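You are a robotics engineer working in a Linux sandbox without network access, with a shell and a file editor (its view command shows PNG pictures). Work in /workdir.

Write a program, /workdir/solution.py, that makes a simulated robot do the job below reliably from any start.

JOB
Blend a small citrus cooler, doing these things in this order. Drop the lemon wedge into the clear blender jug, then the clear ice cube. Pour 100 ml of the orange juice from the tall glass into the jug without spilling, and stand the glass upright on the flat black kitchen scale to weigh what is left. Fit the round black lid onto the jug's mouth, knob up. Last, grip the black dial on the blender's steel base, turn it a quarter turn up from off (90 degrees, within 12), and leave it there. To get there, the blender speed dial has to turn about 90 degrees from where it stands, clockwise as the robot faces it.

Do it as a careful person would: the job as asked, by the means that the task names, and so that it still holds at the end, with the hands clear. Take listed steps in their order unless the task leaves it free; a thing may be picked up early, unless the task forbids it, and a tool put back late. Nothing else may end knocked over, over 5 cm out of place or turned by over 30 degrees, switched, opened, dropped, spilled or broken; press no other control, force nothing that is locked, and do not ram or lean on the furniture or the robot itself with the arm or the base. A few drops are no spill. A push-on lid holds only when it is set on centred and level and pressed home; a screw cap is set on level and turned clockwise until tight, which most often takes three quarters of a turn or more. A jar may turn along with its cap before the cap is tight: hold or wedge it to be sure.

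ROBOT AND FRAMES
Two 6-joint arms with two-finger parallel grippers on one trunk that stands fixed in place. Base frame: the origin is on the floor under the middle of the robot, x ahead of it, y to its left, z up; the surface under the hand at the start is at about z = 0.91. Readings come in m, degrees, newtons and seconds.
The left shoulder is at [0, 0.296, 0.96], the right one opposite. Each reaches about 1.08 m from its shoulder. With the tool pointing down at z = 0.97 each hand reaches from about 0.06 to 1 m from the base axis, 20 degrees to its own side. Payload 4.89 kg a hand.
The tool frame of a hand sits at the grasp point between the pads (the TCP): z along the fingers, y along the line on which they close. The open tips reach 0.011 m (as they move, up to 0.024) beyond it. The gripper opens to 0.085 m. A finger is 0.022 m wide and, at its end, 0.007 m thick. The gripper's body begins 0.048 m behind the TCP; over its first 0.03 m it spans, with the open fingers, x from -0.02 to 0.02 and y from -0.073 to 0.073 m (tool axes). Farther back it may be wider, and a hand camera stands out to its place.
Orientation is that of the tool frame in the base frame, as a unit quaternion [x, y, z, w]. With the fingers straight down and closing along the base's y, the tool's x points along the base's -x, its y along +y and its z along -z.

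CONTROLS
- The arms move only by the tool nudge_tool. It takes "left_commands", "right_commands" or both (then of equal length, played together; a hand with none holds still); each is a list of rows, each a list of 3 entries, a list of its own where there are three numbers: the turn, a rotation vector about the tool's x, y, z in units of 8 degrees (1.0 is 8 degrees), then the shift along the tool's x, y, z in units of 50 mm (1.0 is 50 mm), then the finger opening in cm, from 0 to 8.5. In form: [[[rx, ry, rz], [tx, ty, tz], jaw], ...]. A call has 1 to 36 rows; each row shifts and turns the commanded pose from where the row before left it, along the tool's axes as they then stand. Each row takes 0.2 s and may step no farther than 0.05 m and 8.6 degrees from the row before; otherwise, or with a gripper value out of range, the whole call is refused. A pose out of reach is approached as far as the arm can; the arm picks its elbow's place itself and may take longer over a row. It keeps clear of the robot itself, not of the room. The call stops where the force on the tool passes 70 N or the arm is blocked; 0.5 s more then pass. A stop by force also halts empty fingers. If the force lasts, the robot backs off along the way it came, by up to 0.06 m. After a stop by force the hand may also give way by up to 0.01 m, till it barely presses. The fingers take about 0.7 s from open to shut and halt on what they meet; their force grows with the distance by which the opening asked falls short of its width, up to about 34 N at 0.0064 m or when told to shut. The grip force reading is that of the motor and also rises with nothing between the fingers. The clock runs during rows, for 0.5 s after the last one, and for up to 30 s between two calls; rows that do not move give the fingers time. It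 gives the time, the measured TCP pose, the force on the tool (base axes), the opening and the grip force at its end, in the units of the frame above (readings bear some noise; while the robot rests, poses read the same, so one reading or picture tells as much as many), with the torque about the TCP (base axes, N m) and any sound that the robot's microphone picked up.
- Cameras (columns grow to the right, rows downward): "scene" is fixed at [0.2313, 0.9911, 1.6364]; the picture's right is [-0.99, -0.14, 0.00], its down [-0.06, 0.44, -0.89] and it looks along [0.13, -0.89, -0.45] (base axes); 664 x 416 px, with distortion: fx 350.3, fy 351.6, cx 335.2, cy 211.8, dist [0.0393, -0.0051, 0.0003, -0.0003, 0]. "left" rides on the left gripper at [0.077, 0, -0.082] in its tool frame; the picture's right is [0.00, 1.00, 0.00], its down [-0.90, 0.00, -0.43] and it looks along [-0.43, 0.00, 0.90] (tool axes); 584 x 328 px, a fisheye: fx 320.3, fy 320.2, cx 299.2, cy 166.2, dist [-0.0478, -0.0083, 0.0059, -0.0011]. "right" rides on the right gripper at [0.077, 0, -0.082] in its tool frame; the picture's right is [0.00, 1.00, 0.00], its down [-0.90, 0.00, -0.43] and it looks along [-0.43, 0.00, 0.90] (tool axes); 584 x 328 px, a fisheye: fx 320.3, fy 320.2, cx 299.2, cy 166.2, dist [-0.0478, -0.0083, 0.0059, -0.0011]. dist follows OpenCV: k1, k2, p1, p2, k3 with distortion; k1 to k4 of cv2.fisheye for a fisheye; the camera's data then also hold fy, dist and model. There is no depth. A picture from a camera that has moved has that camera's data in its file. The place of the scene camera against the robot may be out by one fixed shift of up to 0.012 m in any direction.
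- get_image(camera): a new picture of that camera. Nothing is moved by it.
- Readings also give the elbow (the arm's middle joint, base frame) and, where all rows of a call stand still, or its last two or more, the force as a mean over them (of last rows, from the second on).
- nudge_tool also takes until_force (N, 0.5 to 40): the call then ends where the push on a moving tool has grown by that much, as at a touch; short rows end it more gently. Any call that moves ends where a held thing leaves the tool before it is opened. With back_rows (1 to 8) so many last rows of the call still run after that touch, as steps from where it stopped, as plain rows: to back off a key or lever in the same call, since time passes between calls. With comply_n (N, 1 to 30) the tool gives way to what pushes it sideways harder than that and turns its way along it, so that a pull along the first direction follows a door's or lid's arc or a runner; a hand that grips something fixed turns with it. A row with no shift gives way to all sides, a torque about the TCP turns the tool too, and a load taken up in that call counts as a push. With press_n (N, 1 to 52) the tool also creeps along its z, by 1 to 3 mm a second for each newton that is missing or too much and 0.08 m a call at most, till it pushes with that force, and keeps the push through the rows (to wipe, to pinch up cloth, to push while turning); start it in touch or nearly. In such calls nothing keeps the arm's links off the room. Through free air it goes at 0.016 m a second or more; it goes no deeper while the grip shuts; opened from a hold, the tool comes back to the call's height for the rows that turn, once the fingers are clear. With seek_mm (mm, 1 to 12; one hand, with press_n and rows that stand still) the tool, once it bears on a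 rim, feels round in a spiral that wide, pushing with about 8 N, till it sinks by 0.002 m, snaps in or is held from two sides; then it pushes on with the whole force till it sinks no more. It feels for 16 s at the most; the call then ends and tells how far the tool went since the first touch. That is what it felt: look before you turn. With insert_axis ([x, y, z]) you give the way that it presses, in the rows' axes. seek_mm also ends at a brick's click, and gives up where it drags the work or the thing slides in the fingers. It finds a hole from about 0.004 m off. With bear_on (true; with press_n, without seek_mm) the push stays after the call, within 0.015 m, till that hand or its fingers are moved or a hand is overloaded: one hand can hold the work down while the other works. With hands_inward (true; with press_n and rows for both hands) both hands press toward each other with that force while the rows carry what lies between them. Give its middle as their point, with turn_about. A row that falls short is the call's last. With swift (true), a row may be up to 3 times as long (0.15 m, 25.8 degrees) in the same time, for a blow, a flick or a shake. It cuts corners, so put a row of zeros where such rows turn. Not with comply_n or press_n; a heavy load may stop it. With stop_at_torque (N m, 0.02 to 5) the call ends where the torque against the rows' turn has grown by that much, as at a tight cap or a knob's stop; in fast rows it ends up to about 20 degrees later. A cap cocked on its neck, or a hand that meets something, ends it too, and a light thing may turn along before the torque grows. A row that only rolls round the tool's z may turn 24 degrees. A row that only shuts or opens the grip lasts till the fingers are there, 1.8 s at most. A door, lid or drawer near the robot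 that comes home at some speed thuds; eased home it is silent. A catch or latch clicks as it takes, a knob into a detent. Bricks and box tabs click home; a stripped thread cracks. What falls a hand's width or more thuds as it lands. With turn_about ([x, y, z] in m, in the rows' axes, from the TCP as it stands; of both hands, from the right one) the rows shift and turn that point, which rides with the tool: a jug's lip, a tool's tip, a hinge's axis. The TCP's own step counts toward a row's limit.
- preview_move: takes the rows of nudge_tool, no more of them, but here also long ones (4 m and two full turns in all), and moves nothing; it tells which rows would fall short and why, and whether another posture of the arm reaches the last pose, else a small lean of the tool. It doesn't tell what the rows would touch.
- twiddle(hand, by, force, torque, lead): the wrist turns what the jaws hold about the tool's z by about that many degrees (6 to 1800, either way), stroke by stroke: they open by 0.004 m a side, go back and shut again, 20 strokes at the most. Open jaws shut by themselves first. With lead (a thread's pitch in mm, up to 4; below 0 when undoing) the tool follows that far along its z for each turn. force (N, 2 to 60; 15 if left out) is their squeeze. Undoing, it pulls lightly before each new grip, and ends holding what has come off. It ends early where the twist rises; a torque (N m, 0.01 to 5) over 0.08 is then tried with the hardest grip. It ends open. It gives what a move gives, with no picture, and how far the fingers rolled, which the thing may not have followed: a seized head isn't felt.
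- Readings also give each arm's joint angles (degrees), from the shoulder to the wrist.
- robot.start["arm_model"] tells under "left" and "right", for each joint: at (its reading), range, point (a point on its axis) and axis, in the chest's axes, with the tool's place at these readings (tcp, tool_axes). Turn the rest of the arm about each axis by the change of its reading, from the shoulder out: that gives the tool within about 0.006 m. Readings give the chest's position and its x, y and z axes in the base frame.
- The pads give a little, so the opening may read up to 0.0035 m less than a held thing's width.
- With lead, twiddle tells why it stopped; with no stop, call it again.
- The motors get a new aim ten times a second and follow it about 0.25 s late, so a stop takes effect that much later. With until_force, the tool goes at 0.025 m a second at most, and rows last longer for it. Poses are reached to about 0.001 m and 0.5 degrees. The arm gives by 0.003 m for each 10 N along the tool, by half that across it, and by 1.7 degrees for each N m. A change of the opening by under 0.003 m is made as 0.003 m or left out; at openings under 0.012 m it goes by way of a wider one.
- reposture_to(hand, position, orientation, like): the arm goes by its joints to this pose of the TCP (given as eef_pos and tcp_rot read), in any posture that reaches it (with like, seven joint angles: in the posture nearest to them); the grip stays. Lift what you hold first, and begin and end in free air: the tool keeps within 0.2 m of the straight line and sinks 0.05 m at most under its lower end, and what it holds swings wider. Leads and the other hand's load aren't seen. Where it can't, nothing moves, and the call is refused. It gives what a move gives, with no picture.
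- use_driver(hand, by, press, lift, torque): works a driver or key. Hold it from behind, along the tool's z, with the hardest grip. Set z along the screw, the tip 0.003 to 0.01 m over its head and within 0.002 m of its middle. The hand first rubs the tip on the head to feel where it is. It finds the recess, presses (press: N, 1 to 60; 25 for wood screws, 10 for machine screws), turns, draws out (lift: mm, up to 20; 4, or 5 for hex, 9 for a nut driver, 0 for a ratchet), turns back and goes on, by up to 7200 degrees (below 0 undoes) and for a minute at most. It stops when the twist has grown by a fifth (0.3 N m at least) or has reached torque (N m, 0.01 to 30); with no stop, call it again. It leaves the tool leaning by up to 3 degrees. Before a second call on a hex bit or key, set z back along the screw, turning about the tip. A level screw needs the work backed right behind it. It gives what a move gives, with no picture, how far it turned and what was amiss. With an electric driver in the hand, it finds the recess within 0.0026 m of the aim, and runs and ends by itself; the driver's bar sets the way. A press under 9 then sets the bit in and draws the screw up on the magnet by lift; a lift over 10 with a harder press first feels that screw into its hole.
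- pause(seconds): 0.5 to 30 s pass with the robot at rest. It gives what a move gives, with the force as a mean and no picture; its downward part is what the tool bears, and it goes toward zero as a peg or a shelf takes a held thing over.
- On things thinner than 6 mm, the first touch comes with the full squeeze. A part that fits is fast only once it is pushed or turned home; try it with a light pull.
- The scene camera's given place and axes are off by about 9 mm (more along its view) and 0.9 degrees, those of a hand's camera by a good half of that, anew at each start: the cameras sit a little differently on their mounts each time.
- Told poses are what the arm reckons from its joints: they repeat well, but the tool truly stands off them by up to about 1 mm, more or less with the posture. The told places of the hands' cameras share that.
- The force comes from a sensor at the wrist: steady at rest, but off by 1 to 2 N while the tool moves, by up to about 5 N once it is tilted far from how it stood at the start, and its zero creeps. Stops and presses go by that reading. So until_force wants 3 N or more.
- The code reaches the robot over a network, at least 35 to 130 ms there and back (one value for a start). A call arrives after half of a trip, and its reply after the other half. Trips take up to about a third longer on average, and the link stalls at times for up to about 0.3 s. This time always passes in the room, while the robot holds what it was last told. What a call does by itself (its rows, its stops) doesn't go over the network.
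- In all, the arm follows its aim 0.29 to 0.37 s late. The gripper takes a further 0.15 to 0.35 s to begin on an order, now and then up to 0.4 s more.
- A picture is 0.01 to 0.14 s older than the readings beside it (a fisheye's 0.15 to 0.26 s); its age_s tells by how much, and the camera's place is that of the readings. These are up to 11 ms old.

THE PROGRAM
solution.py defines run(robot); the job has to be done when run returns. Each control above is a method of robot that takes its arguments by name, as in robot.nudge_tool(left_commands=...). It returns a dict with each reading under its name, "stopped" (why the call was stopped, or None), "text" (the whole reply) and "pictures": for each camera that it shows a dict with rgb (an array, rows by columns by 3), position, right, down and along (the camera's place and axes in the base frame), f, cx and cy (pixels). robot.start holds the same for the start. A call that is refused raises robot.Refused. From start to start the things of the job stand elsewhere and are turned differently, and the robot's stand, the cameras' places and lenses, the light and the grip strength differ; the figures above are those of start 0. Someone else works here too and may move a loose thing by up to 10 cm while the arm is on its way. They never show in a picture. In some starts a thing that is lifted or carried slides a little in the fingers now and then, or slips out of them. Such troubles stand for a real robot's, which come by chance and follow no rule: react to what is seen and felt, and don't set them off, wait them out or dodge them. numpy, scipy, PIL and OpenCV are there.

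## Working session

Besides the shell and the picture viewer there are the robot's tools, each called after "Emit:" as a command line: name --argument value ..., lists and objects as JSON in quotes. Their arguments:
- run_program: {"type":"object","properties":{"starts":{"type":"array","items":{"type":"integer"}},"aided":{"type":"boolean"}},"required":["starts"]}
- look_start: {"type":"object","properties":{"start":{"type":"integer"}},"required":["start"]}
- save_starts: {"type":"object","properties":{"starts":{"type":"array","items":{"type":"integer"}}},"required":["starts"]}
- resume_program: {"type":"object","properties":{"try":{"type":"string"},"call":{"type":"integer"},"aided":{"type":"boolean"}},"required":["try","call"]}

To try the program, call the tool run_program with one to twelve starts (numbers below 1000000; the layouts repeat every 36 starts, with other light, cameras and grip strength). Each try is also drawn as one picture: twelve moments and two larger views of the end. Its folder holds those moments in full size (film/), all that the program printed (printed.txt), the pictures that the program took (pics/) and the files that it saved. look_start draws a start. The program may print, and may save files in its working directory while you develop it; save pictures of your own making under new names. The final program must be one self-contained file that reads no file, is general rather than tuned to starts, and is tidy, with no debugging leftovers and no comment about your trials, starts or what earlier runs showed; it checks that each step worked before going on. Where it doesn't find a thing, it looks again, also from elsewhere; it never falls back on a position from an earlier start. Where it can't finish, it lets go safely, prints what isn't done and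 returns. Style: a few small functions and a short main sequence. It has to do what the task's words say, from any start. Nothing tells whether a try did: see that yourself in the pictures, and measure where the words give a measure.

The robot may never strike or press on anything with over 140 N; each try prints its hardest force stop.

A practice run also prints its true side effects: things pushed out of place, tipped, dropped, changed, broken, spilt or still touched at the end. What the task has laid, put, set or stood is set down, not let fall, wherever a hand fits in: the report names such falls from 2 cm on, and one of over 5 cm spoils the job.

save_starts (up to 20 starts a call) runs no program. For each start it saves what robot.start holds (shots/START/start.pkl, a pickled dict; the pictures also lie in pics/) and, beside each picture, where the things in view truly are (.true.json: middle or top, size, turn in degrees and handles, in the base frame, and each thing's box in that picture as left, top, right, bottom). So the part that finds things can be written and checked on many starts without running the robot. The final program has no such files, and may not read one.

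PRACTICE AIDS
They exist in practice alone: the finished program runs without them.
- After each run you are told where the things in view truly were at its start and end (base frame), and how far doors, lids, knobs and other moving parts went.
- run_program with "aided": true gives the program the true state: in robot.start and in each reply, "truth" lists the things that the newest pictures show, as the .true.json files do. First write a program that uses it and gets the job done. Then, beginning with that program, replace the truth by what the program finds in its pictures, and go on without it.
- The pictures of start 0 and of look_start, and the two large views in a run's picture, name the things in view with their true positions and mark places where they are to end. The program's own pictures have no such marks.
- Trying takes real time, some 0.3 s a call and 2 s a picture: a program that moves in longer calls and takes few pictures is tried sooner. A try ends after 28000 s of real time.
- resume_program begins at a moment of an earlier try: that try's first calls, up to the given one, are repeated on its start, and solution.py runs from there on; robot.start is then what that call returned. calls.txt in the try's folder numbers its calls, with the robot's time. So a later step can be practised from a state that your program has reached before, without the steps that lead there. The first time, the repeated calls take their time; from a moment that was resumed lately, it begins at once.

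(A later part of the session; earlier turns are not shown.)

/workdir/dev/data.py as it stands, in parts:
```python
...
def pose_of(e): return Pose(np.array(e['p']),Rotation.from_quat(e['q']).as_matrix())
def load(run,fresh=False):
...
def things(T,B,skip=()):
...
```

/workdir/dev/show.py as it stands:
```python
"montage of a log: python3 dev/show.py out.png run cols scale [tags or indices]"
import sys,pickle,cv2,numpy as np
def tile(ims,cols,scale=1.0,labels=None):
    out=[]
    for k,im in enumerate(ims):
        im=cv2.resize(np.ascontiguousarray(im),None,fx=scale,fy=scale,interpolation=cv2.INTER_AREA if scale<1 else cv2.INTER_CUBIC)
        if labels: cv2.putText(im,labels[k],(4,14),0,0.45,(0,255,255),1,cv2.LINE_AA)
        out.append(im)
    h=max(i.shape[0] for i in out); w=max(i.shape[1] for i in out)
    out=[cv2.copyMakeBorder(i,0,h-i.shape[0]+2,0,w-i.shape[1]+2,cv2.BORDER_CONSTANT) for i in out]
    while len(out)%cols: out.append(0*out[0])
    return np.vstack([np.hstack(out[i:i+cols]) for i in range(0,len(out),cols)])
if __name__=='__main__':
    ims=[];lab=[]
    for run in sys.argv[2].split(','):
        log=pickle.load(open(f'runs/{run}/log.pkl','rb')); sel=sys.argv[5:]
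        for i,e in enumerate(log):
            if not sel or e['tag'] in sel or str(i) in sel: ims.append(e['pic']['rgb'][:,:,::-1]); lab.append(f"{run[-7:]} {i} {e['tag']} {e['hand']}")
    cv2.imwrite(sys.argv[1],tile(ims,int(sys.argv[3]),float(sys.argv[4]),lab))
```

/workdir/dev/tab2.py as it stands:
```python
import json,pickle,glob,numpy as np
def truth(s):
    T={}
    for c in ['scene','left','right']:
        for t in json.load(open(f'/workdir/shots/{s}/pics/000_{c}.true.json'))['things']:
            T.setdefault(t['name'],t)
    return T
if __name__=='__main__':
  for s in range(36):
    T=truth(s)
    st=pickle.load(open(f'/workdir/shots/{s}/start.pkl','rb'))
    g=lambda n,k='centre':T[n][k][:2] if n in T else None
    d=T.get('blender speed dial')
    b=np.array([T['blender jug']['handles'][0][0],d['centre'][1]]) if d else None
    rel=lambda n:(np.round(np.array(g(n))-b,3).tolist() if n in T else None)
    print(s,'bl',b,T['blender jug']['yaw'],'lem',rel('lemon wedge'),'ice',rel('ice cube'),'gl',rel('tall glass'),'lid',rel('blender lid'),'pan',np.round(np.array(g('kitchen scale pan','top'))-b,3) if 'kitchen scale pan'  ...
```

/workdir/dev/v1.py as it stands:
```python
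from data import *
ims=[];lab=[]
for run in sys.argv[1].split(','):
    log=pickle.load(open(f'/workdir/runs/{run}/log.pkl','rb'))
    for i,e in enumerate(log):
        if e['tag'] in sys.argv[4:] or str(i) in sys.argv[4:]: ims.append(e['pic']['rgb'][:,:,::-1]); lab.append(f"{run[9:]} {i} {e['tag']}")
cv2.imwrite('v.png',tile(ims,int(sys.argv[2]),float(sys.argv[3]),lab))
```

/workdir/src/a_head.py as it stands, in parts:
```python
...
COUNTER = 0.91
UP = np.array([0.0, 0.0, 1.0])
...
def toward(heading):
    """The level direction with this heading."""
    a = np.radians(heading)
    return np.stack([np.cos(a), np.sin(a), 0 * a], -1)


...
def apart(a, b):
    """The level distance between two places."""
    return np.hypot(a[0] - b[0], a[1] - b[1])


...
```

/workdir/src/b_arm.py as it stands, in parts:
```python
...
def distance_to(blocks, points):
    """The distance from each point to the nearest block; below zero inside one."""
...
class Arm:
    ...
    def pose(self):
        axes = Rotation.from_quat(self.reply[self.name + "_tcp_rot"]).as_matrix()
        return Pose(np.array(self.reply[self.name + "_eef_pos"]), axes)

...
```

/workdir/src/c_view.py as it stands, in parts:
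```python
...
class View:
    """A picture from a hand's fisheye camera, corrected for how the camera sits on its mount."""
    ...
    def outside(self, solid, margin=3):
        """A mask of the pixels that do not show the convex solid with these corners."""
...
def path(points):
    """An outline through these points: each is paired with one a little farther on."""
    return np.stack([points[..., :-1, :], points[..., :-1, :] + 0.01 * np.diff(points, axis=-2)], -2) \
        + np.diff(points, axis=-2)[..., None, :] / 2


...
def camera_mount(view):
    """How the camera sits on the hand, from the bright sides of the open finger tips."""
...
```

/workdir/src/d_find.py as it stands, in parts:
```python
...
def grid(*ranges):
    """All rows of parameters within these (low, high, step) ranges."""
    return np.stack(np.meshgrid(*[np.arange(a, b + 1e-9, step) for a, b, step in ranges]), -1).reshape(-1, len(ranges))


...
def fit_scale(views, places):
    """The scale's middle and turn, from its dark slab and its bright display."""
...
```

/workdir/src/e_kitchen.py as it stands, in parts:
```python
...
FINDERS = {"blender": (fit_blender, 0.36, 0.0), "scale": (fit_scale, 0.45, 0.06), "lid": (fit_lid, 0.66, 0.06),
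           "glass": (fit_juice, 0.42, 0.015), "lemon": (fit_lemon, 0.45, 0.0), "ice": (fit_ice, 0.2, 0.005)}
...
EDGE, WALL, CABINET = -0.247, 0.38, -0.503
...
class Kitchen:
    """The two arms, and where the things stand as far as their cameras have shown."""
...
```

```bash
cd /workdir; grep -l "left the tool" runs/*/dev.txt runs/*/printed.txt; grep -h "left the tool" runs/*/dev.txt | cut -c1-260; echo; for r in runs/017_* runs/013_*; do echo $r; grep -E "fit_depth|PRINT" $r/dev.txt | cut -c1-140; done; python3 dev/tab2.py 2>/dev/null | head -50 || (cd dev; python3 tab2.py)
```

```text
runs/017_start403/dev.txt
runs/017_start403/printed.txt
351 414  > left {} [0.4993, 0.288, 1.0369] 0.0396 [-0.9, 0.2, -0.1] ['stopped in row 5 (left hand): the held thing left the tool; the commanded pose is now the measured one']
351 414 PRINT Trouble: the left hand did not get where it was sent (stopped in row 5 (left hand): the held thing left the tool; the commanded pose is now the measured one).

runs/017_start396
115 133    fit_depth  0.08080000000000004 0.64 
124 152    fit_depth  0.045400000000000024 0.51 
142 173 PRINT 93 ml of juice are in the jug.
242 267 PRINT The job is done.
runs/017_start397
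105 133    fit_depth  0.08060000000000003 0.59 
114 153    fit_depth  0.04500000000000002 0.57 
132 174 PRINT 92 ml of juice are in the jug.
232 276 PRINT The job is done.
runs/017_start398
119 144    fit_depth  0.07920000000000003 0.63 
128 164    fit_depth  0.036600000000000014 0.59 
146 185 PRINT 97 ml of juice are in the jug.
225 270 PRINT The job is done.
runs/017_start400
109 126    fit_depth  0.08120000000000004 0.55 
118 145    fit_depth  0.04520000000000002 0.51 
136 166 PRINT 92 ml of juice are in the jug.
161 184 PRINT Trouble: the fingers met something beside the lid's knob.
266 284 PRINT The job is done.
runs/017_start403
109 134    fit_depth  0.03820000000000002 0.57 
118 153    fit_depth  0.09680000000000004 0.11 
118 153 PRINT Trouble: the juice does not show in the hand.
170 204 PRINT 92 ml of juice are in the jug.
207 242 PRINT Trouble: the lid did not meet the jug.
260 305 PRINT Trouble: the lid did not meet the jug.
309 366 PRINT Trouble: the lid did not meet the jug.
351 414 PRINT Trouble: the left hand did not get where it was sent (stopped in row 5 (left hand): the held thing left the tool; the commande
363 428 PRINT Not done: fit the lid; turn the dial.
runs/017_start404
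125 141    fit_depth  0.08080000000000004 0.58 
134 160    fit_depth  0.046400000000000025 0.46 
152 179 PRINT 90 ml of juice are in the jug.
233 256 PRINT The job is done.
runs/017_start407
120 138    fit_depth  0.054600000000000024 0.65 
129 157    fit_depth  0.017000000000000008 0.58 
149 176 PRINT 94 ml of juice are in the jug.
186 211 PRINT Trouble: the lid did not meet the jug.
237 270 PRINT Trouble: the lid did not meet the jug.
288 328 PRINT Trouble: the lid did not meet the jug.
341 386 PRINT Trouble: the lid did not meet the jug.
354 408 PRINT Not done: fit the lid; turn the dial.
runs/017_start409
76 74 PRINT Trouble: there is no clear way for the right hand.
147 140 PRINT Trouble: there is no clear way for the right hand.
220 203 PRINT Trouble: there is no clear way for the right hand.
266 244 PRINT Trouble: the lemon is not where it seemed to be.
269 247 PRINT Not done: drop the lemon wedge into the jug; drop the ice cube into the jug; pour the juice and stand the glass on the scale; 
runs/013_start19
33 61 PRINT Trouble: there is no clear way for the right hand.
85 152    fit_depth  0.08120000000000004 0.58 
91 171    fit_depth  0.04340000000000002 0.62 
101 192 PRINT 99 ml of juice are in the jug.
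162 290 PRINT The job is done.
runs/013_start27
69 119    fit_depth  0.08100000000000004 0.62 
75 138    fit_depth  0.04260000000000002 0.6 
85 158 PRINT 98 ml of juice are in the jug.
133 235 PRINT The job is done.
runs/013_start31
70 121    fit_depth  0.08040000000000004 0.63 
76 140    fit_depth  0.04320000000000002 0.58 
87 161 PRINT 96 ml of juice are in the jug.
132 241 PRINT The job is done.
runs/013_start373
39 81 PRINT Trouble: the ice has been moved.
87 160    fit_depth  0.08040000000000004 0.63 
93 179    fit_depth  0.04280000000000002 0.62 
102 202 PRINT 100 ml of juice are in the jug.
143 268 PRINT Trouble: the right hand did not get where it was sent (None).
145 271 PRINT Trouble: the right hand did not get where it was sent (stopped in row 2 (right hand): the force on the tool passed its limit a
146 272 PRINT Trouble: the right hand did not get where it was sent (stopped in row 2 (right hand): the arm was blocked (hand on something o
147 273 PRINT Trouble: the right hand did not get where it was sent (None).
148 274 PRINT Not done: turn the dial.
0 bl [0.55 0.02] -90.0 lem [-0.178, -0.173] ice [-0.162, -0.023] gl [-0.06, -0.17] lid [-0.124, 0.342] pan [-0.004 -0.32 ] Rz 1.4758 1.4747 []
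1 bl [0.6  0.02] -90.0 lem [-0.198, -0.13] ice [-0.165, 0.244] gl [-0.191, -0.211] lid [-0.174, 0.356] pan [-0.004 -0.32 ] Rz 1.4758 1.4756 []
2 bl [0.6  0.07] -90.0 lem [-0.212, -0.268] ice [-0.199, 0.285] gl [-0.14, -0.151] lid [-0.182, 0.069] pan [-0.004 -0.32 ] Rz 1.2296 1.4756 []
3 bl [0.65 0.02] -90.0 lem [-0.147, -0.046] ice [-0.146, 0.052] gl [-0.06, -0.17] lid [-0.141, 0.227] pan [-0.004 -0.32 ] Rz 1.4754 1.4754 []
4 bl [0.65 0.12] -90.0 lem [-0.208, -0.29] ice [-0.137, -0.021] gl [-0.126, -0.148] lid [-0.13, 0.244] pan [-0.004 -0.32 ] Rz 1.2297 1.4755 []
5 bl [0.55 0.02] -90.0 lem [-0.182, -0.106] ice [-0.165, 0.09] gl [-0.06, -0.17] lid [-0.096, 0.229] pan [-0.004 -0.32 ] Rz 1.4752 1.4755 []
6 bl [0.6  0.02] -90.0 lem [-0.158, -0.09] ice [-0.099, 0.269] gl [-0.024, -0.176] lid [-0.12, 0.13] pan [-0.004 -0.32 ] Rz 1.4757 1.4753 []
7 bl [0.6  0.07] -90.0 lem [-0.215, -0.088] ice [-0.119, -0.095] gl [-0.197, -0.215] lid [-0.1, 0.217] pan [-0.004 -0.32 ] Rz 1.4755 1.4761 []
8 bl [0.55 0.07] -90.0 lem [-0.21, -0.082] ice [-0.013, 0.133] gl [-0.09, -0.178] lid [-0.167, 0.2] pan [-0.004 -0.32 ] Rz 1.2294 1.4756 []
9 bl [0.6  0.02] -90.0 lem [0.021, -0.158] ice [-0.176, 0.187] gl [-0.142, -0.073] lid [-0.129, 0.337] pan [-0.004 -0.32 ] Rz 1.4755 1.4757 []
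10 bl [0.65 0.07] -90.0 lem [-0.158, -0.037] ice [-0.225, -0.052] gl [-0.203, -0.215] lid [-0.168, 0.221] pan [-0.004 -0.32 ] Rz 1.4757 1.4759 []
11 bl [0.6  0.12] -90.0 lem [-0.18, -0.161] ice [-0.001, 0.184] gl [-0.016, -0.179] lid [-0.12, 0.13] pan [-0.004 -0.32 ] Rz 1.2299 1.4762 []
12 bl [0.55 0.07] -90.0 lem [-0.204, -0.173] ice [-0.166, -0.013] gl [-0.078, -0.18] lid [-0.117, 0.311] pan [-0.004 -0.32 ] Rz 1.4749 1.476 []
13 bl [0.55 0.12] -90.0 lem [0.054, -0.135] ice [0.001, 0.195] gl [-0.06, -0.17] lid [-0.177, 0.236] pan [-0.004 -0.32 ] Rz 1.4758 1.4763 []
14 bl [0.65 0.07] -90.0 lem [-0.191, -0.217] ice [-0.123, 0.074] gl [-0.068, -0.186] lid [-0.135, 0.298] pan [-0.004 -0.32 ] Rz 1.2297 1.4759 []
15 bl [0.6  0.07] -90.0 lem [-0.202, -0.004] ice [-0.131, -0.091] gl [-0.144, -0.174] lid [-0.054, 0.181] pan [-0.004 -0.32 ] Rz 1.4755 1.4756 []
16 bl [0.6  0.07] -90.0 lem [-0.18, -0.285] ice [-0.172, 0.012] gl [-0.06, -0.17] lid [-0.173, 0.188] pan [-0.004 -0.32 ] Rz 1.4757 1.4752 []
17 bl [0.55 0.07] -90.0 lem [-0.137, -0.126] ice [-0.21, 0.015] gl [-0.06, -0.17] lid [-0.104, 0.227] pan [-0.004 -0.32 ] Rz 1.4757 1.476 []
18 bl [0.6  0.02] -90.0 lem [-0.139, -0.108] ice [-0.224, 0.08] gl [-0.06, -0.17] lid [-0.142, 0.244] pan [-0.004 -0.32 ] Rz 1.4753 1.2297 ['kettle lid', 'kettle switch', 'kettle', 'enamel mug', 'kettle base']
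19 bl [0.6  0.07] -90.0 lem [-0.164, -0.036] ice [0.024, 0.113] gl [-0.031, -0.176] lid [-0.115, 0.257] pan [-0.004 -0.32 ] Rz 1.23 1.4758 []
20 bl [0.6  0.12] -90.0 lem [-0.144, -0.122] ice [-0.161, 0.244] gl [-0.06, -0.17] lid [-0.12, 0.13] pan [-0.004 -0.32 ] Rz 1.2296 1.476 []
21 bl [0.65 0.12] -90.0 lem [-0.201, -0.154] ice [-0.17, -0.067] gl [-0.019, -0.183] lid [-0.112, 0.238] pan [-0.004 -0.32 ] Rz 1.2297 1.4757 []
22 bl [0.6  0.02] -90.0 lem [-0.148, -0.155] ice [-0.204, 0.231] gl [-0.039, -0.17] lid [-0.093, 0.173] pan [-0.004 -0.32 ] Rz 1.4756 1.4756 []
23 bl [0.65 0.07] -90.0 lem [-0.162, -0.078] ice [-0.146, -0.15] gl [-0.042, -0.177] lid [-0.134, 0.203] pan [-0.004 -0.32 ] Rz 1.2298 1.4761 []
24 bl [0.55 0.02] -90.0 lem [-0.165, -0.271] ice [-0.2, 0.238] gl [-0.06, -0.17] lid [-0.08, 0.224] pan [-0.004 -0.32 ] Rz 1.2292 1.476 ['blender cord', 'blender plug']
25 bl [0.6  0.07] -90.0 lem [-0.217, -0.073] ice [-0.226, 0.048] gl [-0.044, -0.178] lid [-0.096, 0.264] pan [-0.004 -0.32 ] Rz 1.4756 1.476 []
26 bl [0.65 0.12] -90.0 lem [-0.159, -0.113] ice [-0.183, -0.18] gl [-0.058, -0.182] lid [-0.096, 0.216] pan [-0.004 -0.32 ] Rz 1.4752 1.476 []
27 bl [0.6  0.07] -90.0 lem [-0.194, -0.063] ice [-0.114, -0.069] gl [-0.144, -0.155] lid [-0.142, 0.25] pan [-0.004 -0.32 ] Rz 1.2305 1.4757 []
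28 bl [0.6  0.07] -90.0 lem [-0.208, -0.279] ice [-0.206, -0.156] gl [-0.06, -0.17] lid [-0.16, 0.352] pan [-0.004 -0.32 ] Rz 1.4754 1.4756 []
29 bl [0.6  0.07] -90.0 lem [-0.193, -0.247] ice [-0.124, -0.015] gl [-0.06, -0.17] lid [-0.15, 0.287] pan [-0.004 -0.32 ] Rz 1.4755 1.4757 []
30 bl [0.6  0.07] -90.0 lem [-0.198, -0.273] ice [-0.219, -0.155] gl [-0.134, -0.07] lid [-0.091, 0.192] pan [-0.004 -0.32 ] Rz 1.4754 1.4755 []
31 bl [0.65 0.07] -90.0 lem [-0.231, -0.358] ice [-0.227, -0.127] gl [-0.151, -0.135] lid [-0.099, 0.316] pan [-0.004 -0.32 ] Rz 1.2288 1.4757 []
32 bl [0.6  0.07] -90.0 lem [-0.181, -0.053] ice [-0.141, 0.271] gl [-0.016, -0.183] lid [-0.023, 0.185] pan [-0.004 -0.32 ] Rz 1.2295 1.4753 []
33 bl [0.55 0.07] -90.0 lem [-0.175, -0.026] ice [-0.166, -0.139] gl [-0.192, -0.219] lid [-0.157, 0.23] pan [-0.004 -0.32 ] Rz 1.2297 1.4759 []
34 bl [0.55 0.07] -90.0 lem [-0.203, -0.051] ice [-0.13, -0.03] gl [-0.027, -0.184] lid [-0.096, 0.255] pan [-0.004 -0.32 ] Rz 1.4758 1.4757 []
35 bl [0.55 0.02] -90.0 lem [-0.186, -0.041] ice [-0.207, -0.1] gl [-0.031, -0.18] lid [-0.153, 0.287] pan [-0.004 -0.32 ] Rz 1.2294 1.4756 ['blender cord', 'blender plug']
```

```bash
cd /workdir; sed -n 54,70p runs/017_start403/dev.txt | cut -c1-220; sed -n 95,125p runs/017_start403/calls.txt | cut -c1-200; cd dev; python3 v1.py 017_start403,017_start407,017_start404 2 1.0 depth_in_hand
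```

```text
91 112 pic 13 right take_glass
91 112    fit_juice 1 [ 0.4015 -0.1452  0.082 ] 0.59 err [-1.5 -0.2]
96 115 pic 14 right take_glass
96 115    fit_juice 1 [ 0.402  -0.145   0.0815] 0.51 err [-1.  0.]
100 120  > right {'until_force': 4} [0.4028, -0.145, 0.98] 0.0851 [-2.1, 1.2, 1.5] []
101 122  > right {} [0.4028, -0.1451, 0.98] 0.0611 [-1.6, 1.3, 1.7] []
103 124    juice_in_glass  204.0656867157265 
103 124    juice_in_glass  204.0656867157265 
109 134 pic 15 right depth_in_hand
109 134    fit_depth  0.03820000000000002 0.57 
109 134    juice_in_glass  204.0656867157265 
118 153 pic 16 right depth_in_hand
118 153    fit_depth  0.09680000000000004 0.11 
118 153 PRINT Trouble: the juice does not show in the hand.
123 162  > right {'until_force': 4} [0.4034, -0.1457, 1.0252] 0.0614 [-1.9, 0.8, -1.6] ["stopped in row 4 (right hand): the force on the tool changed by as much as was asked; the commanded pose now lies on the row's lin"
124 163  > right {} [0.4034, -0.1457, 1.0254] 0.0851 [-2.6, 1.1, 2.2] []
126 166  > right {'until_force': 10} [0.3336, -0.145, 1.025] 0.0851 [-1.8, 0.6, 1.6] []
95 114.7 s pause
96 114.8 s get_image
97 115.1 s preview_move
98 116.2 s nudge_tool
99 116.3 s preview_move
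100 119.5 s nudge_tool
101 121.7 s nudge_tool
102 121.7 s preview_move
103 124.5 s nudge_tool
104 124.7 s preview_move
105 124.8 s preview_move
106 130.4 s nudge_tool
107 132.4 s pause
108 133.6 s pause
109 133.6 s get_image
110 133.8 s preview_move
111 138.7 s nudge_tool
112 138.9 s preview_move
113 146.2 s nudge_tool
114 146.3 s preview_move
115 149.8 s nudge_tool
116 151.9 s pause
117 153.0 s pause
118 153.1 s get_image
119 153.3 s preview_move
120 153.4 s preview_move
121 159.9 s nudge_tool
122 160.0 s preview_move
123 161.5 s nudge_tool
124 162.8 s nudge_tool
125 162.9 s preview_move
```

View /workdir/dev/v.png

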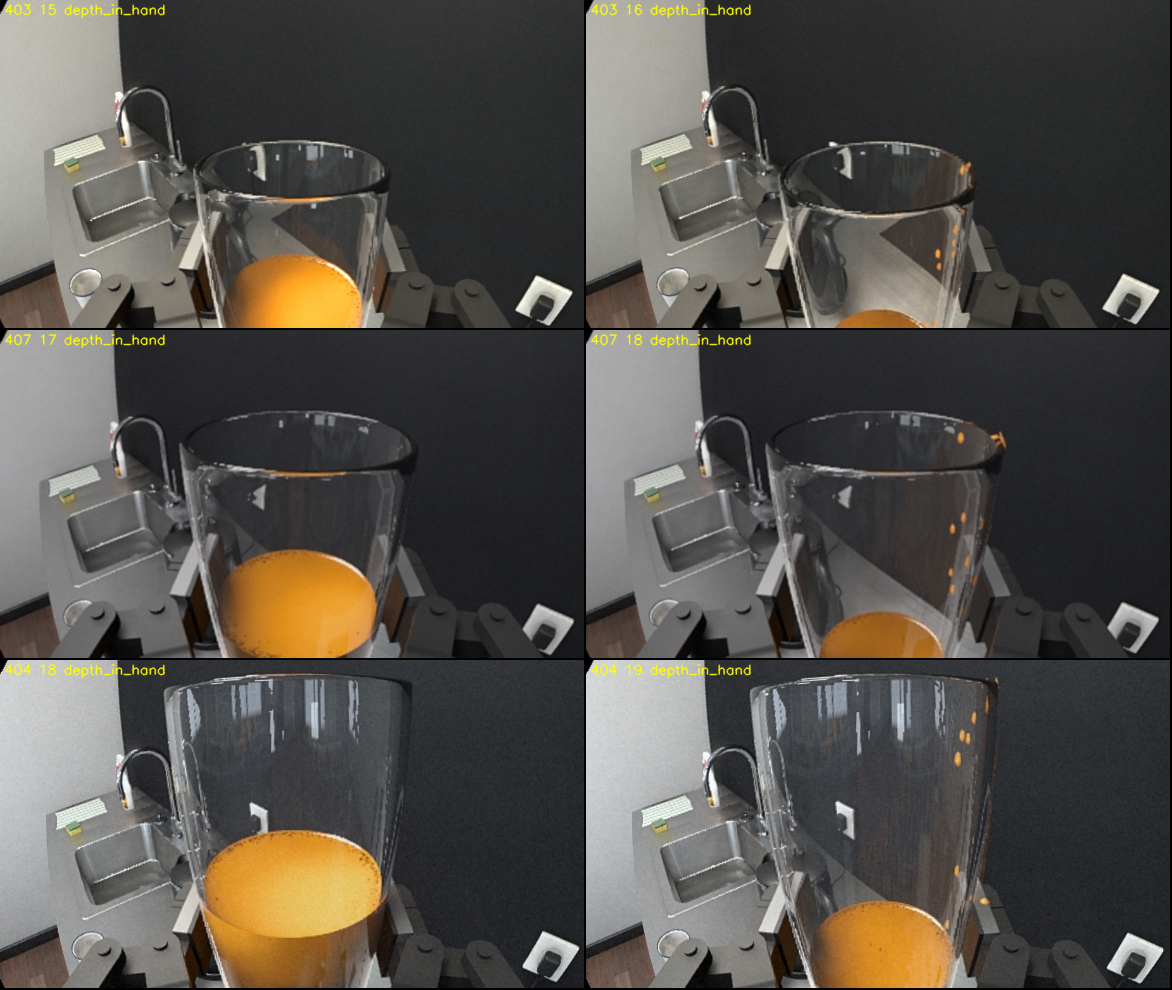

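```bash
cd /workdir; for r in runs/011_* runs/012_* runs/013_* runs/017_*; do echo -n "$r: "; grep -A1 "has_moved" $r/dev.txt | grep fit_ | awk '{ $1="";$2=""; print }' | sed -E 's/\[[^]]*\] ([0-9.]+)/\1/' | tr '\n' '|' | cut -c1-260; echo; done; sed -n 1,40p dev/data.py
```

```text
runs/011_start24:   fit_lemon 1 1.0 err [-1.7 0.6]|  fit_ice 1 0.37 err [0.7 0.3]|  fit_scale 1 0.1|  pic 29 left fit_lid_on_jug/has_moved|  fit_lid 1 0.86 err [1.4 0.6]|

runs/011_start373: 
runs/011_start5:   fit_lemon 1 1.0 err [ 0.2 -0.1]|  fit_ice 1 0.43 err [-0.9 0.5]|  fit_scale 1 0.11|  pic 27 left fit_lid_on_jug/has_moved|  fit_lid 1 0.84 err [-0.6 0.3]|

runs/011_start9:   fit_lemon 1 1.0 err [0.4 0.2]|  fit_ice 1 0.41 err [-0.5 -0.3]|  fit_scale 1 0.1|  pic 38 left fit_lid_on_jug/has_moved|  fit_lid 1 0.84 err [ 0.1 -0.2]|

runs/012_start1: 
runs/012_start16: 
runs/012_start19: 
runs/012_start27: 
runs/012_start31: 
runs/012_start373: 
runs/013_start19:   fit_lemon 1 1.0 err [-0.6 -0.8]|  fit_ice 1 0.4 err [0.9 1.7]|  fit_scale 1 0.27|  pic 30 left fit_lid_on_jug/has_moved|  fit_lid 1 0.83 err [ 0.1 -0.1]|

runs/013_start27:   fit_lemon 1 1.0 err [0.3 0.1]|  fit_ice 1 0.48 err [-0.1 -1.5]|  fit_scale 1 0.19|  pic 24 left fit_lid_on_jug/has_moved|  fit_lid 1 0.82 err [ 0.3 -0.2]|

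runs/013_start31:   fit_lemon 1 1.0 err [ 0.7 -0.4]|  fit_ice 1 0.36 err [-4.8 1.1]|  fit_scale 1 0.23|  pic 24 left fit_lid_on_jug/has_moved|  fit_lid 1 0.83 err [-1. -0.2]|

runs/013_start373:   fit_lemon 1 0.75 err [-1.1 6.7]|  fit_ice 1 0.37 err [-104.1 14.9]|  fit_ice 1 0.17 err [-94.6 -1.1]|  fit_scale 1 0.3|  pic 28 left fit_lid_on_jug/has_moved|  fit_lid 1 0.9 err [-0.4 0.2]|

runs/017_start396:   fit_lemon 1 1.0 err [0.4 0.4]|  fit_scale 1 0.23|  pic 24 left fit_lid_on_jug/has_moved|  fit_lid 1 0.83 err [-0.3 0.4]|

runs/017_start397:   fit_lemon 1 0.83 err [-2.6 0.9]|  fit_scale 1 0.32|  pic 23 left fit_lid_on_jug/has_moved|  fit_lid 1 0.86 err [0.1 0.3]|

runs/017_start398:   fit_lemon 1 0.79 err [ 3.4 -0.2]|  fit_scale 1 0.3|  pic 24 left fit_lid_on_jug/has_moved|  fit_lid 1 0.75 err [-0.4 -0.5]|

runs/017_start400:   fit_lemon 1 0.83 err [ 1.3 -0.3]|  fit_scale 1 0.32|  pic 23 left fit_lid_on_jug/has_moved|  fit_lid 1 0.64 err [-2.1 -0.8]|  pic 30 left fit_lid_on_jug/has_moved|  fit_lid 1 0.84 err [ 0.1 -0.1]|

runs/017_start403:   fit_lemon 1 0.75 err [3.8 1.1]|  fit_scale 1 0.24|  pic 27 left fit_lid_on_jug/has_moved|  fit_lid 1 0.85 err [0.7 0.8]|  pic 35 left fit_lid_on_jug/has_moved|  fit_lid 1 0.85 err [0.1 0.3]|  pic 43 left fit_lid_on_jug/has_moved|  fit_lid 1 0.86 err [-0.1 0.

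runs/017_start404:   fit_lemon 1 0.88 err [2.2 2. ]|  fit_scale 1 0.36|  pic 26 left fit_lid_on_jug/has_moved|  fit_lid 1 0.85 err [-1. 0.1]|

runs/017_start407:   fit_lemon 1 1.0 err [-0.9 -0.2]|  fit_scale 1 0.13|  pic 25 left fit_lid_on_jug/has_moved|  fit_lid 1 0.72 err [-0.1 0.4]|  pic 33 left fit_lid_on_jug/has_moved|  fit_lid 1 0.72 err [0.6 1.3]|  pic 41 left fit_lid_on_jug/has_moved|  fit_lid 1 0.73 err [ 0. -

runs/017_start409: 
import sys,glob,pickle,os,types,numpy as np
sys.path[:0]=['/workdir/dev']
from show import tile
src=''.join(open(f).read() for f in sorted(glob.glob('/workdir/src/*.py')))
exec(compile(src,'src','exec'))
np.set_printoptions(precision=4,suppress=True,linewidth=200)
RUNS=sorted(f.split('/')[-2] for f in glob.glob('/workdir/runs/00[89]*/log.pkl'))
def pose_of(e): return Pose(np.array(e['p']),Rotation.from_quat(e['q']).as_matrix())
def load(run,fresh=False):
    log=pickle.load(open(f'/workdir/runs/{run}/log.pkl','rb')); cache=f'/workdir/dev/cache_{run}.pkl'
    if fresh or not os.path.exists(cache):
        pickle.dump({e['hand']:camera_mount(View(e['pic'],pose_of(e),e['gap'],np.zeros(6))) for e in log[:2]},open(cache,'wb'))
    M=pickle.load(open(cache,'rb')); out=[]
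    for i,e in enumerate(log):
        v=View(e['pic'],pose_of(e),e['gap'],M[e['hand']]); v.tag,v.hand,v.T,v.i,v.run,v.raw,v.gap,v.mount,v.pic=e['tag'],e['hand'],e['truth'],i,run,e['pic']['rgb'],e['gap'],M[e['hand']],e['pic']
        v.B=np.r_[np.array(log[-1]['truth']['blender speed dial']['pivot'][:2])+[0.081,0],0]; out.append(v)
    return out
def draw(v,outlines,scale=1,img=None,color=(0,255,0)):
    im=cv2.resize((v.raw[:,:,::-1] if img is None else img).astype(np.uint8),None,fx=scale,fy=scale,interpolation=cv2.INTER_CUBIC)
    for o in outlines:
        s,n=v.edges(o)
        for a,b in zip(s.reshape(-1,2),n.reshape(-1,2)): cv2.line(im,tuple(np.int32(((a+.5)*scale-.5)*16)),tuple(np.int32(((a+.5+b*2)*scale-.5)*16)),color,1,cv2.LINE_AA,4)
    return im
def things(T,B,skip=()):
    B=B[:2]
    b=[block(B,0.087,1.06),block(B,0.07,1.268),block(B+[-0.095,0],0.018,1.013,bottom=0.975),
       block(B+[0,-0.08],0.012,1.25,(0,0.03),1.115),block(B+[0.118,0.418],0.09,1.13),block(B+[0.118,0.31],0.025,1.11),block(B+[0.02,0.36],0.02,0.96),
       block(B+[-0.15,0.515],0.045,0.99,(0,0.015)),block(B+[-0.022,-0.32],0,0.93,(0.11,0.085))]
    b.append(block(T['tall glass']['centre'],0.033,1.06))
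    b+=[block(T['blender lid']['centre'],0.074,0.935),block(T['blender lid']['centre'],0.026,0.95)]
    if 'lemon' not in skip and T['lemon wedge']['centre'][2]<1: b.append(block(T['lemon wedge']['centre'],0.036,0.93))
    return b
def lemon_truth(t):
    c=np.array(t['corners']); i,j=np.unravel_index(np.linalg.norm(c[:,None]-c,axis=-1).argmax(),(len(c),len(c)))
    return np.r_[t['centre'][:2],heading_of(c[i]-c[j])]
def shot(n):
    import json
    st=pickle.load(open(f'/workdir/shots/{n}/start.pkl','rb')); T={}; V=[]
    for c in ['scene','left','right']:
        for t in json.load(open(f'/workdir/shots/{n}/pics/000_{c}.true.json'))['things']: T.setdefault(t['name'],t)
```

```bash
cd /workdir/dev; python3 v1.py 017_start396,017_start397,017_start404,017_start407 2 1.0 stand_on_scale/has_moved stand_on_scale; python3 - <<'E'
import json
T=json.load(open('/workdir/shots/0/pics/000_scene.true.json'))['things']
for t in T: print({k:v for k,v in t.items() if k not in('corners','box')})
E
```

```text
{'name': 'lemon wedge', 'centre': [0.372, -0.153, 0.918], 'top_z': 0.935}
{'name': 'blender jug', 'centre': [0.55, -0.005, 1.163], 'size': [0.19, 0.136, 0.205], 'yaw': -90.0, 'tilt': 0, 'foot_top_z': [1.06, 1.265], 'handles': [[0.55, -0.088, 1.187]]}
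{'name': 'ice cube', 'centre': [0.388, -0.003, 0.922], 'size': [0.025, 0.025, 0.025], 'yaw': 29.0, 'tilt': 0, 'foot_top_z': [0.91, 0.935]}
{'name': 'tall glass', 'centre': [0.49, -0.15, 0.985], 'size': [0.064, 0.062, 0.15], 'yaw': -90.0, 'tilt': 0, 'foot_top_z': [0.91, 1.06]}
{'name': 'kitchen scale pan', 'top': [0.546, -0.3, 0.928], 'size': [0.146, 0.14], 'yaw': -90.0}
{'name': 'blender lid', 'centre': [0.426, 0.362, 0.929], 'size': [0.148, 0.144, 0.039], 'yaw': -26.0, 'tilt': 0, 'foot_top_z': [0.91, 0.949], 'handles': [[0.426, 0.362, 0.943]]}
{'name': 'blender speed dial', 'centre': [0.457, 0.02, 0.995], 'handles': [[0.458, 0.02, 0.995]], 'moves': 'turns', 'axis': [1.0, 0.0, -0.06], 'pivot': [0.469, 0.02, 0.994], 'now': 0.0, 'shut_open': [0.0, 120.0]}
```

View /workdir/dev/v.png

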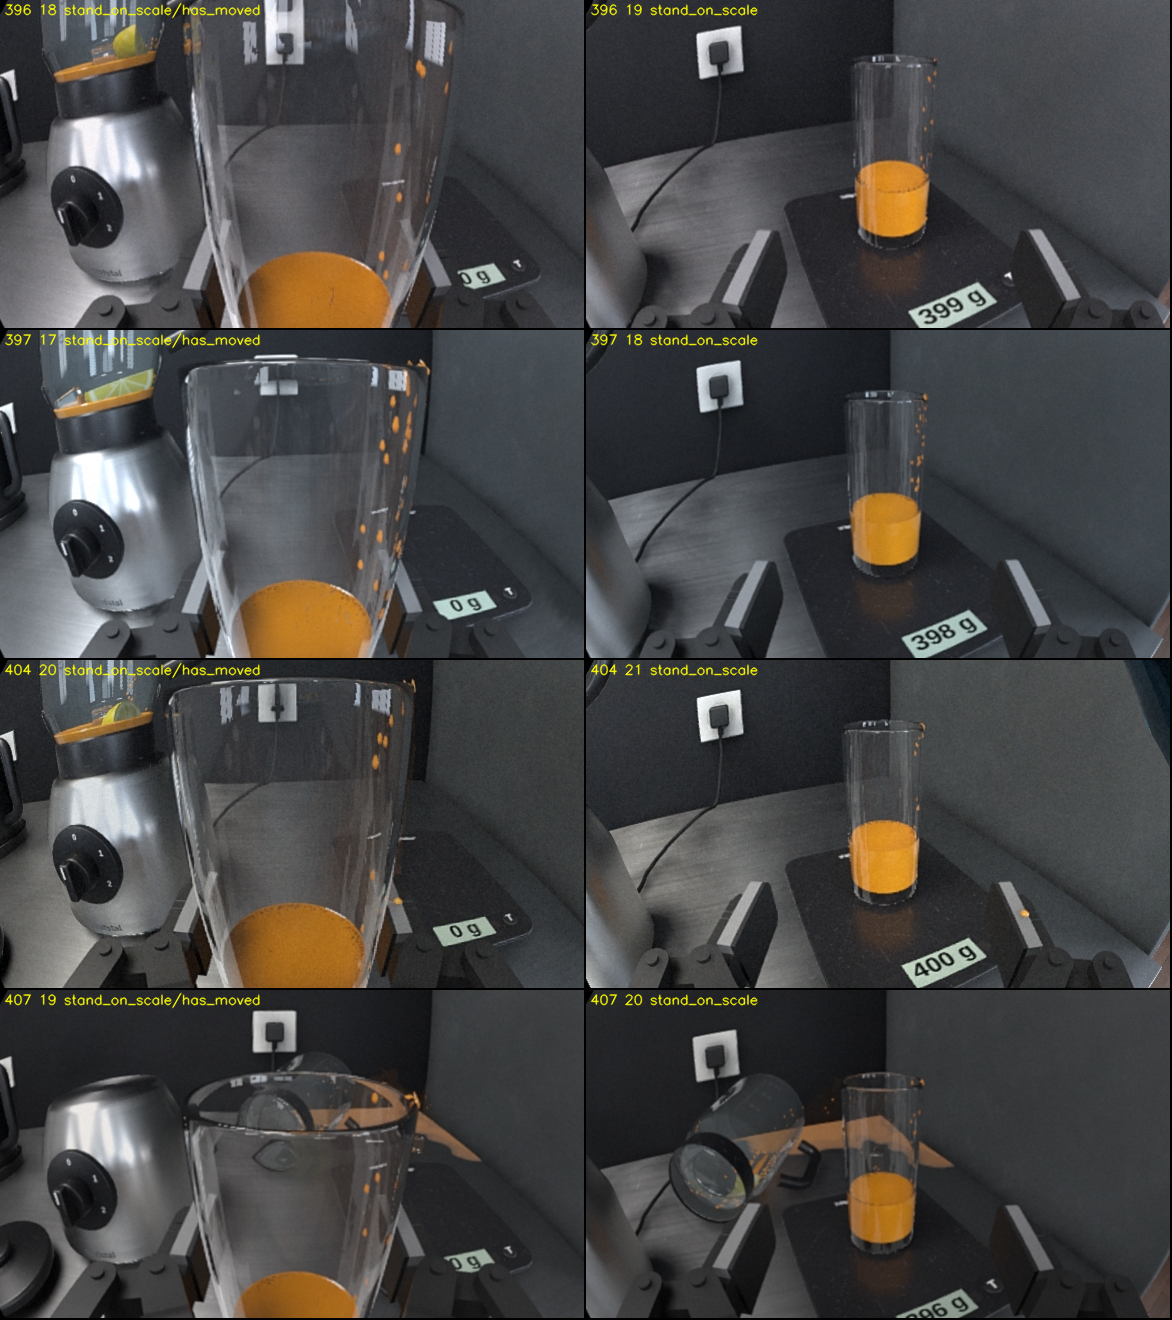

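```bash
cd /workdir/dev; cat > u1.py <<'E'
from data import *
for run in sorted(os.listdir('/workdir/runs')):
    if run[:3] not in('013','017') or not os.path.exists(f'/workdir/runs/{run}/log.pkl'): continue
    log=pickle.load(open(f'/workdir/runs/{run}/log.pkl','rb'))
    pans={tuple(e['truth']['kitchen scale pan']['top']) for e in log if 'kitchen scale pan' in e['truth']}
    es=[e for e in log if e['tag']=='stand_on_scale/has_moved']
    if not es: continue
    m=camera_mount(View(log[0]['pic'],pose_of(log[0]),log[0]['gap'],np.zeros(6)))
    e=es[0]; v=View(e['pic'],pose_of(e),e['gap'],m)
    c=np.array(list(pans)[0][:2])-[0.018,0]
    ring=0.034*toward(np.arange(0,360,20))
    v.free*=v.outside(np.vstack([v.pose.p+ring+z*UP for z in(-0.07,0,0.08)]))
    pl=c+grid((-0.12,0.12,0.006),(-0.12,0.12,0.006))
    r,s=fit_scale([v],pl); print(run,len(pans),(r-[*c,0]).round(3),round(s,2))
E
python3 u1.py
```

```text
013_start19 1 [ 0.003 -0.004 -0.375] 0.33
013_start27 1 [ 0.005 -0.003  0.   ] 0.26
013_start31 1 [ 0.004 -0.004 -1.125] 0.29
013_start373 1 [ 0.001 -0.002  0.   ] 0.39
017_start396 1 [ 0.004 -0.005 -0.375] 0.29
017_start397 1 [ 0.002 -0.003 -0.75 ] 0.41
017_start398 1 [ 0.001 -0.001  0.188] 0.37
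017_start400 1 [ 0.002 -0.003 -0.562] 0.39
017_start403 1 [ 0.008 -0.006 -1.875] 0.22
017_start404 1 [ 0.003 -0.004 -0.75 ] 0.38
017_start407 2 [ 0.002 -0.079 -1.688] 0.14
```

```bash
cd /workdir/dev; python3 - <<'E'
import pickle,glob,numpy as np
for f in sorted(glob.glob('/workdir/runs/*/log.pkl')):
    log=pickle.load(open(f,'rb')); out=[]
    for name,key in (('kitchen scale pan','top'),('lemon wedge','centre'),('ice cube','centre'),('tall glass','centre'),('blender lid','centre'),('blender jug','centre')):
        last=None
        for i,e in enumerate(log):
            t=e.get('truth',{}).get(name)
            if not t: continue
            p=np.array(t[key])
            if last is not None and np.linalg.norm(p-last)>0.012 and abs(p[2]-last[2])<0.004 and (p[2]<1.0 or name=='blender jug'): out.append((name,i,e['tag'],(p-last).round(3).tolist()))
            last=p
    print(f.split('/')[-2],len(log),out)
E
```

```text
008_start13 4 []
008_start19 34 []
008_start22 34 []
008_start27 34 []
009_start361 34 []
009_start362 34 []
009_start367 34 []
009_start368 34 []
009_start369 34 []
009_start371 34 []
009_start373 2 []
009_start376 34 []
009_start378 34 []
009_start384 34 []
009_start390 34 []
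009_start391 34 []
011_start24 36 []
011_start373 2 []
011_start5 34 []
011_start9 45 []
012_start1 4 []
012_start16 4 []
012_start19 4 []
012_start27 4 []
012_start31 4 []
012_start373 4 []
013_start19 35 []
013_start27 28 []
013_start31 28 []
013_start373 31 []
017_start396 29 []
017_start397 28 [('blender lid', 9, 'drop_in_jug/overlook', [0.063, 0.018, 0.0])]
017_start398 28 []
017_start400 35 [('blender lid', 23, 'fit_lid_on_jug/has_moved', [0.025, 0.062, 0.0])]
017_start403 52 []
017_start404 30 []
017_start407 51 []
017_start409 52 []
```

```bash
cd /workdir/dev; sed -n 14,34p ../runs/017_start397/dev.txt | cut -c1-190; python3 - <<'E'
import pickle,glob,numpy as np
for run,idx in (('017_start397',range(4,11)),('017_start400',range(20,25))):
    log=pickle.load(open(f'/workdir/runs/{run}/log.pkl','rb'))
    for i in idx:
        e=log[i]; T=e['truth']; print(i,e['tag'],e['hand'],e['t'],e['p'],'lid',T['blender lid']['centre'],'ice',T['ice cube']['centre'])
E
```

```text
10 13    fit_ice 4 [ 0.4336  0.264  -6.    ] 0.25 err [-1.4  0. ]
10 13    plan_pinch 0.0165 right [ 0.3958 -0.1069  0.9378] [ 0.37 -0.17 -0.91] [-0.83  0.37 -0.41] 0.056
15 27 pic 4 right drop_in_jug/inspect
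15 27    fit_lemon 1 [  0.4002  -0.1094 348.0836] 1.0 err [-1.8  0.6]
15 27    plan_pinch 0.016 right [ 0.3957 -0.1075  0.9378] [ 0.37 -0.16 -0.91] [-0.84  0.37 -0.41] 0.056
16 30  > right {} [0.3765, -0.0999, 1.0306] 0.056 [-1.1, 0.5, 0.2] []
21 33 pic 5 right drop_in_jug/has_moved
21 33    fit_lemon 1 [  0.3994  -0.1091 346.7384] 0.83 err [-2.6  0.9]
25 37  > right {'until_force': 5} [0.3957, -0.1074, 0.9373] 0.056 [-0.8, -0.7, -0.2] []
26 39  > right {} [0.3961, -0.1072, 0.9376] 0.0187 [-0.8, -1.2, 1.8] []
34 48  > right {} [0.5999, 0.0188, 1.2992] 0.0505 [-0.8, -1.5, 0.4] ['heard: thud']
37 51  > right {} [0.5997, 0.0189, 1.3503] 0.0853 [-1.3, -1.2, 0.4] []
42 55 pic 6 left drop_in_jug/overlook
44 57 pic 7 right drop_in_jug/overlook
44 57    fit_scale 2 [ 0.5768 -0.301  -0.75  ] 0.63 
44 57    fit_lid 2 [0.4251 0.3751] 0.94 err [-0.9 -0.9]
44 57    fit_juice 2 [ 0.4066 -0.1937  0.08  ] 0.62 err [-2.4 -2.7]
44 57    fit_lemon 2 None 0.0 
44 57    plan_pinch 0.0253 left [0.4336 0.264  0.9354] [-0.  0. -1.] [-0.1  -0.99 -0.  ] 0.056
49 64 pic 8 left drop_in_jug/inspect
49 64    fit_ice 1 [ 0.4353  0.263  -7.5   ] 0.5 err [ 0.3 -1. ]
4 drop_in_jug/inspect right 27.4 [0.3765, -0.0999, 1.0306] lid [0.426, 0.376, 0.929] ice [0.435, 0.264, 0.922]
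5 drop_in_jug/has_moved right 32.9 [0.3624, -0.0925, 1.0204] lid [0.426, 0.376, 0.929] ice [0.435, 0.264, 0.922]
6 drop_in_jug/overlook left 55.0 [0.32, 0.3595, 1.3399] lid [0.426, 0.376, 0.929] ice [0.435, 0.264, 0.922]
7 drop_in_jug/overlook right 56.7 [0.2903, -0.1503, 1.3419] lid [0.426, 0.376, 0.929] ice [0.435, 0.264, 0.922]
8 drop_in_jug/inspect left 63.5 [0.4092, 0.2732, 1.0302] lid [0.426, 0.376, 0.929] ice [0.435, 0.264, 0.922]
9 drop_in_jug/overlook left 95.1 [0.32, 0.3604, 1.3391] lid [0.489, 0.394, 0.929] ice [0.587, 0.051, 1.099]
10 drop_in_jug/overlook right 97.1 [0.2904, -0.1503, 1.3419] lid [0.489, 0.394, 0.929] ice [0.587, 0.051, 1.099]
20 fit_lid_on_jug/overlook right 170.3 [0.3292, -0.1704, 1.2507] lid [0.52, 0.364, 0.929] ice [0.657, 0.154, 1.099]
21 fit_lid_on_jug left 174.3 [0.5139, 0.1253, 1.0979] lid [0.52, 0.364, 0.929] ice [0.657, 0.154, 1.099]
22 fit_lid_on_jug/inspect left 177.7 [0.4958, 0.3733, 1.0296] lid [0.52, 0.364, 0.929] ice [0.657, 0.154, 1.099]
23 fit_lid_on_jug/has_moved left 181.4 [0.5071, 0.3674, 1.0051] lid [0.545, 0.426, 0.929] ice [0.657, 0.154, 1.099]
24 overlook left 189.5 [0.3187, 0.3608, 1.3394] lid [0.546, 0.427, 0.929] ice [0.657, 0.154, 1.099]
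```

```bash
cd /workdir/dev; cat > u2.py <<'E'
from data import *
from multiprocessing import Pool
def job(run):
    log=pickle.load(open(f'/workdir/runs/{run}/log.pkl','rb')); out=[]
    M={e['hand']:camera_mount(View(e['pic'],pose_of(e),e['gap'],np.zeros(6))) for e in log[:2]}
    for i,e in enumerate(log):
        if e['tag'] not in('drop_in_jug/inspect','drop_in_jug/has_moved'): continue
        v=View(e['pic'],pose_of(e),e['gap'],M[e['hand']]); T=e['truth']
        k=Kitchen.__new__(Kitchen); B=np.array(log[-1]['truth']['blender speed dial']['pivot'][:2])+[0.081,0]
        k.places=dict(blender=B,scale=np.r_[B+[-0.022,-0.32],0],lid=np.array(T['blender lid']['centre'][:2]),glass=np.r_[T['tall glass']['centre'][:2],0.08])
        s=f"{run} {i} {e['tag'][12:]:10}"
        for name in('glass','lid'):
            fit,least,room=FINDERS[name]
            places=B+grid((EDGE,0.2,0.006),(CABINET+0.03,0.5,0.006)); places=places[distance_to(k.things(name),places@np.eye(2,3)+COUNTER*UP)>room]
            places=places[apart(places.T,k.places[name])<0.13]
            r,sc=fit([v],places); d=apart(r,k.places[name])
            s+=f" | {name} {sc:.2f} err {1000*d:4.0f} {'FALSE' if sc>least and d>0.012 else '     '}"
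        out.append(s)
    return out
runs=[r for r in sorted(os.listdir('/workdir/runs')) if r[:3] in('011','013','017') and os.path.exists(f'/workdir/runs/{r}/log.pkl')]
with Pool(4) as p:
    for o in p.map(job,runs):
        for l in o: print(l)
E
nproc; OMP_NUM_THREADS=1 python3 u2.py
```

```text
2
011_start24 7 inspect    | glass 0.46 err    4       | lid 0.00 err  130      
011_start24 8 has_moved  | glass 0.40 err    6       | lid 0.00 err  130      
011_start24 11 inspect    | glass 0.08 err  111       | lid 0.76 err    2      
011_start24 12 has_moved  | glass 0.02 err  137       | lid 0.80 err    2      
011_start5 5 inspect    | glass 0.60 err    4       | lid 0.38 err   29      
011_start5 6 has_moved  | glass 0.49 err    3       | lid 0.01 err  130      
011_start5 9 inspect    | glass 0.13 err  110       | lid 0.80 err    5      
011_start5 10 has_moved  | glass 0.08 err  136       | lid 0.90 err    1      
011_start9 4 inspect    | glass 0.59 err  102 FALSE | lid 0.00 err  129      
011_start9 5 has_moved  | glass 0.31 err    3       | lid 0.48 err  113      
011_start9 20 inspect    | glass 0.67 err    5       | lid 0.80 err    4      
011_start9 21 has_moved  | glass 0.70 err    4       | lid 0.79 err    3      
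013_start19 4 inspect    | glass 0.52 err    4       | lid 0.74 err   17 FALSE
013_start19 5 has_moved  | glass 0.59 err    4       | lid 0.43 err   16      
013_start19 8 inspect    | glass 0.00 err  130       | lid 0.00 err  129      
013_start19 9 inspect    | glass 0.00 err  130       | lid 0.00 err  129      
013_start19 14 inspect    | glass 0.52 err    4       | lid 0.50 err    0      
013_start19 15 has_moved  | glass 0.03 err   35       | lid 0.55 err    4      
013_start27 4 inspect    | glass 0.44 err    3       | lid 0.52 err   21      
013_start27 5 has_moved  | glass 0.52 err    2       | lid 0.66 err   12      
013_start27 8 inspect    | glass 0.51 err    3       | lid 0.08 err   92      
013_start27 9 has_moved  | glass 0.36 err   39       | lid 0.68 err   14 FALSE
013_start31 4 inspect    | glass 0.57 err    5       | lid 0.00 err  130      
013_start31 5 has_moved  | glass 0.11 err  115       | lid 0.00 err  130      
013_start31 8 inspect    | glass 0.47 err    5       | lid 0.08 err  144      
013_start31 9 has_moved  | glass 0.52 err    5       | lid 0.05 err  135      
013_start373 4 inspect    | glass 0.37 err    1       | lid 0.82 err    4      
013_start373 5 has_moved  | glass 0.32 err    8       | lid 0.28 err  141      
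013_start373 8 inspect    | glass 0.37 err  131       | lid 0.13 err   11      
013_start373 9 has_moved  | glass 0.07 err  108       | lid 0.86 err    1      
013_start373 12 inspect    | glass 0.39 err  109       | lid 0.12 err   11      
013_start373 13 has_moved  | glass 0.00 err  126       | lid 0.83 err    1      
017_start396 5 inspect    | glass 0.60 err    3       | lid 0.00 err  129      
017_start396 6 has_moved  | glass 0.48 err    2       | lid 0.00 err  129      
017_start396 9 inspect    | glass 0.55 err    4       | lid 0.10 err  134      
017_start397 4 inspect    | glass 0.59 err   57 FALSE | lid 0.00 err  129      
017_start397 5 has_moved  | glass 0.58 err    4       | lid 0.00 err  129      
017_start397 8 inspect    | glass 0.58 err    7       | lid 0.94 err    0      
017_start398 5 inspect    | glass 0.55 err    4       | lid 0.52 err   25      
017_start398 6 has_moved  | glass 0.34 err  140       | lid 0.52 err    9      
017_start398 9 inspect    | glass 0.74 err    6       | lid 0.69 err    4      
017_start400 4 inspect    | glass 0.56 err    3       | lid 0.00 err  130      
017_start400 5 has_moved  | glass 0.10 err  118       | lid 0.22 err   85      
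017_start400 8 inspect    | glass 0.67 err    4       | lid 0.75 err   11      
017_start403 4 inspect    | glass 0.61 err    3       | lid 0.71 err   14 FALSE
017_start403 5 has_moved  | glass 0.55 err    3       | lid 0.66 err   21 FALSE
017_start403 8 inspect    | glass 0.50 err    3       | lid 0.73 err   15 FALSE
017_start404 7 inspect    | glass 0.48 err    3       | lid 0.76 err   12 FALSE
017_start404 8 has_moved  | glass 0.53 err    3       | lid 0.54 err   11      
017_start404 11 inspect    | glass 0.41 err   11       | lid 0.79 err    6      
017_start407 6 inspect    | glass 0.49 err    3       | lid 0.80 err   13 FALSE
017_start407 7 has_moved  | glass 0.10 err   98       | lid 0.44 err   15      
017_start407 10 inspect    | glass 0.16 err   76       | lid 0.89 err    1      
017_start409 48 inspect    | glass 0.55 err    3       | lid 0.11 err  126      
017_start409 49 inspect    | glass 0.54 err    3       | lid 0.11 err   92      
017_start409 50 inspect    | glass 0.55 err    3       | lid 0.11 err  115      
017_start409 51 inspect    | glass 0.54 err    3       | lid 0.12 err  118      
```

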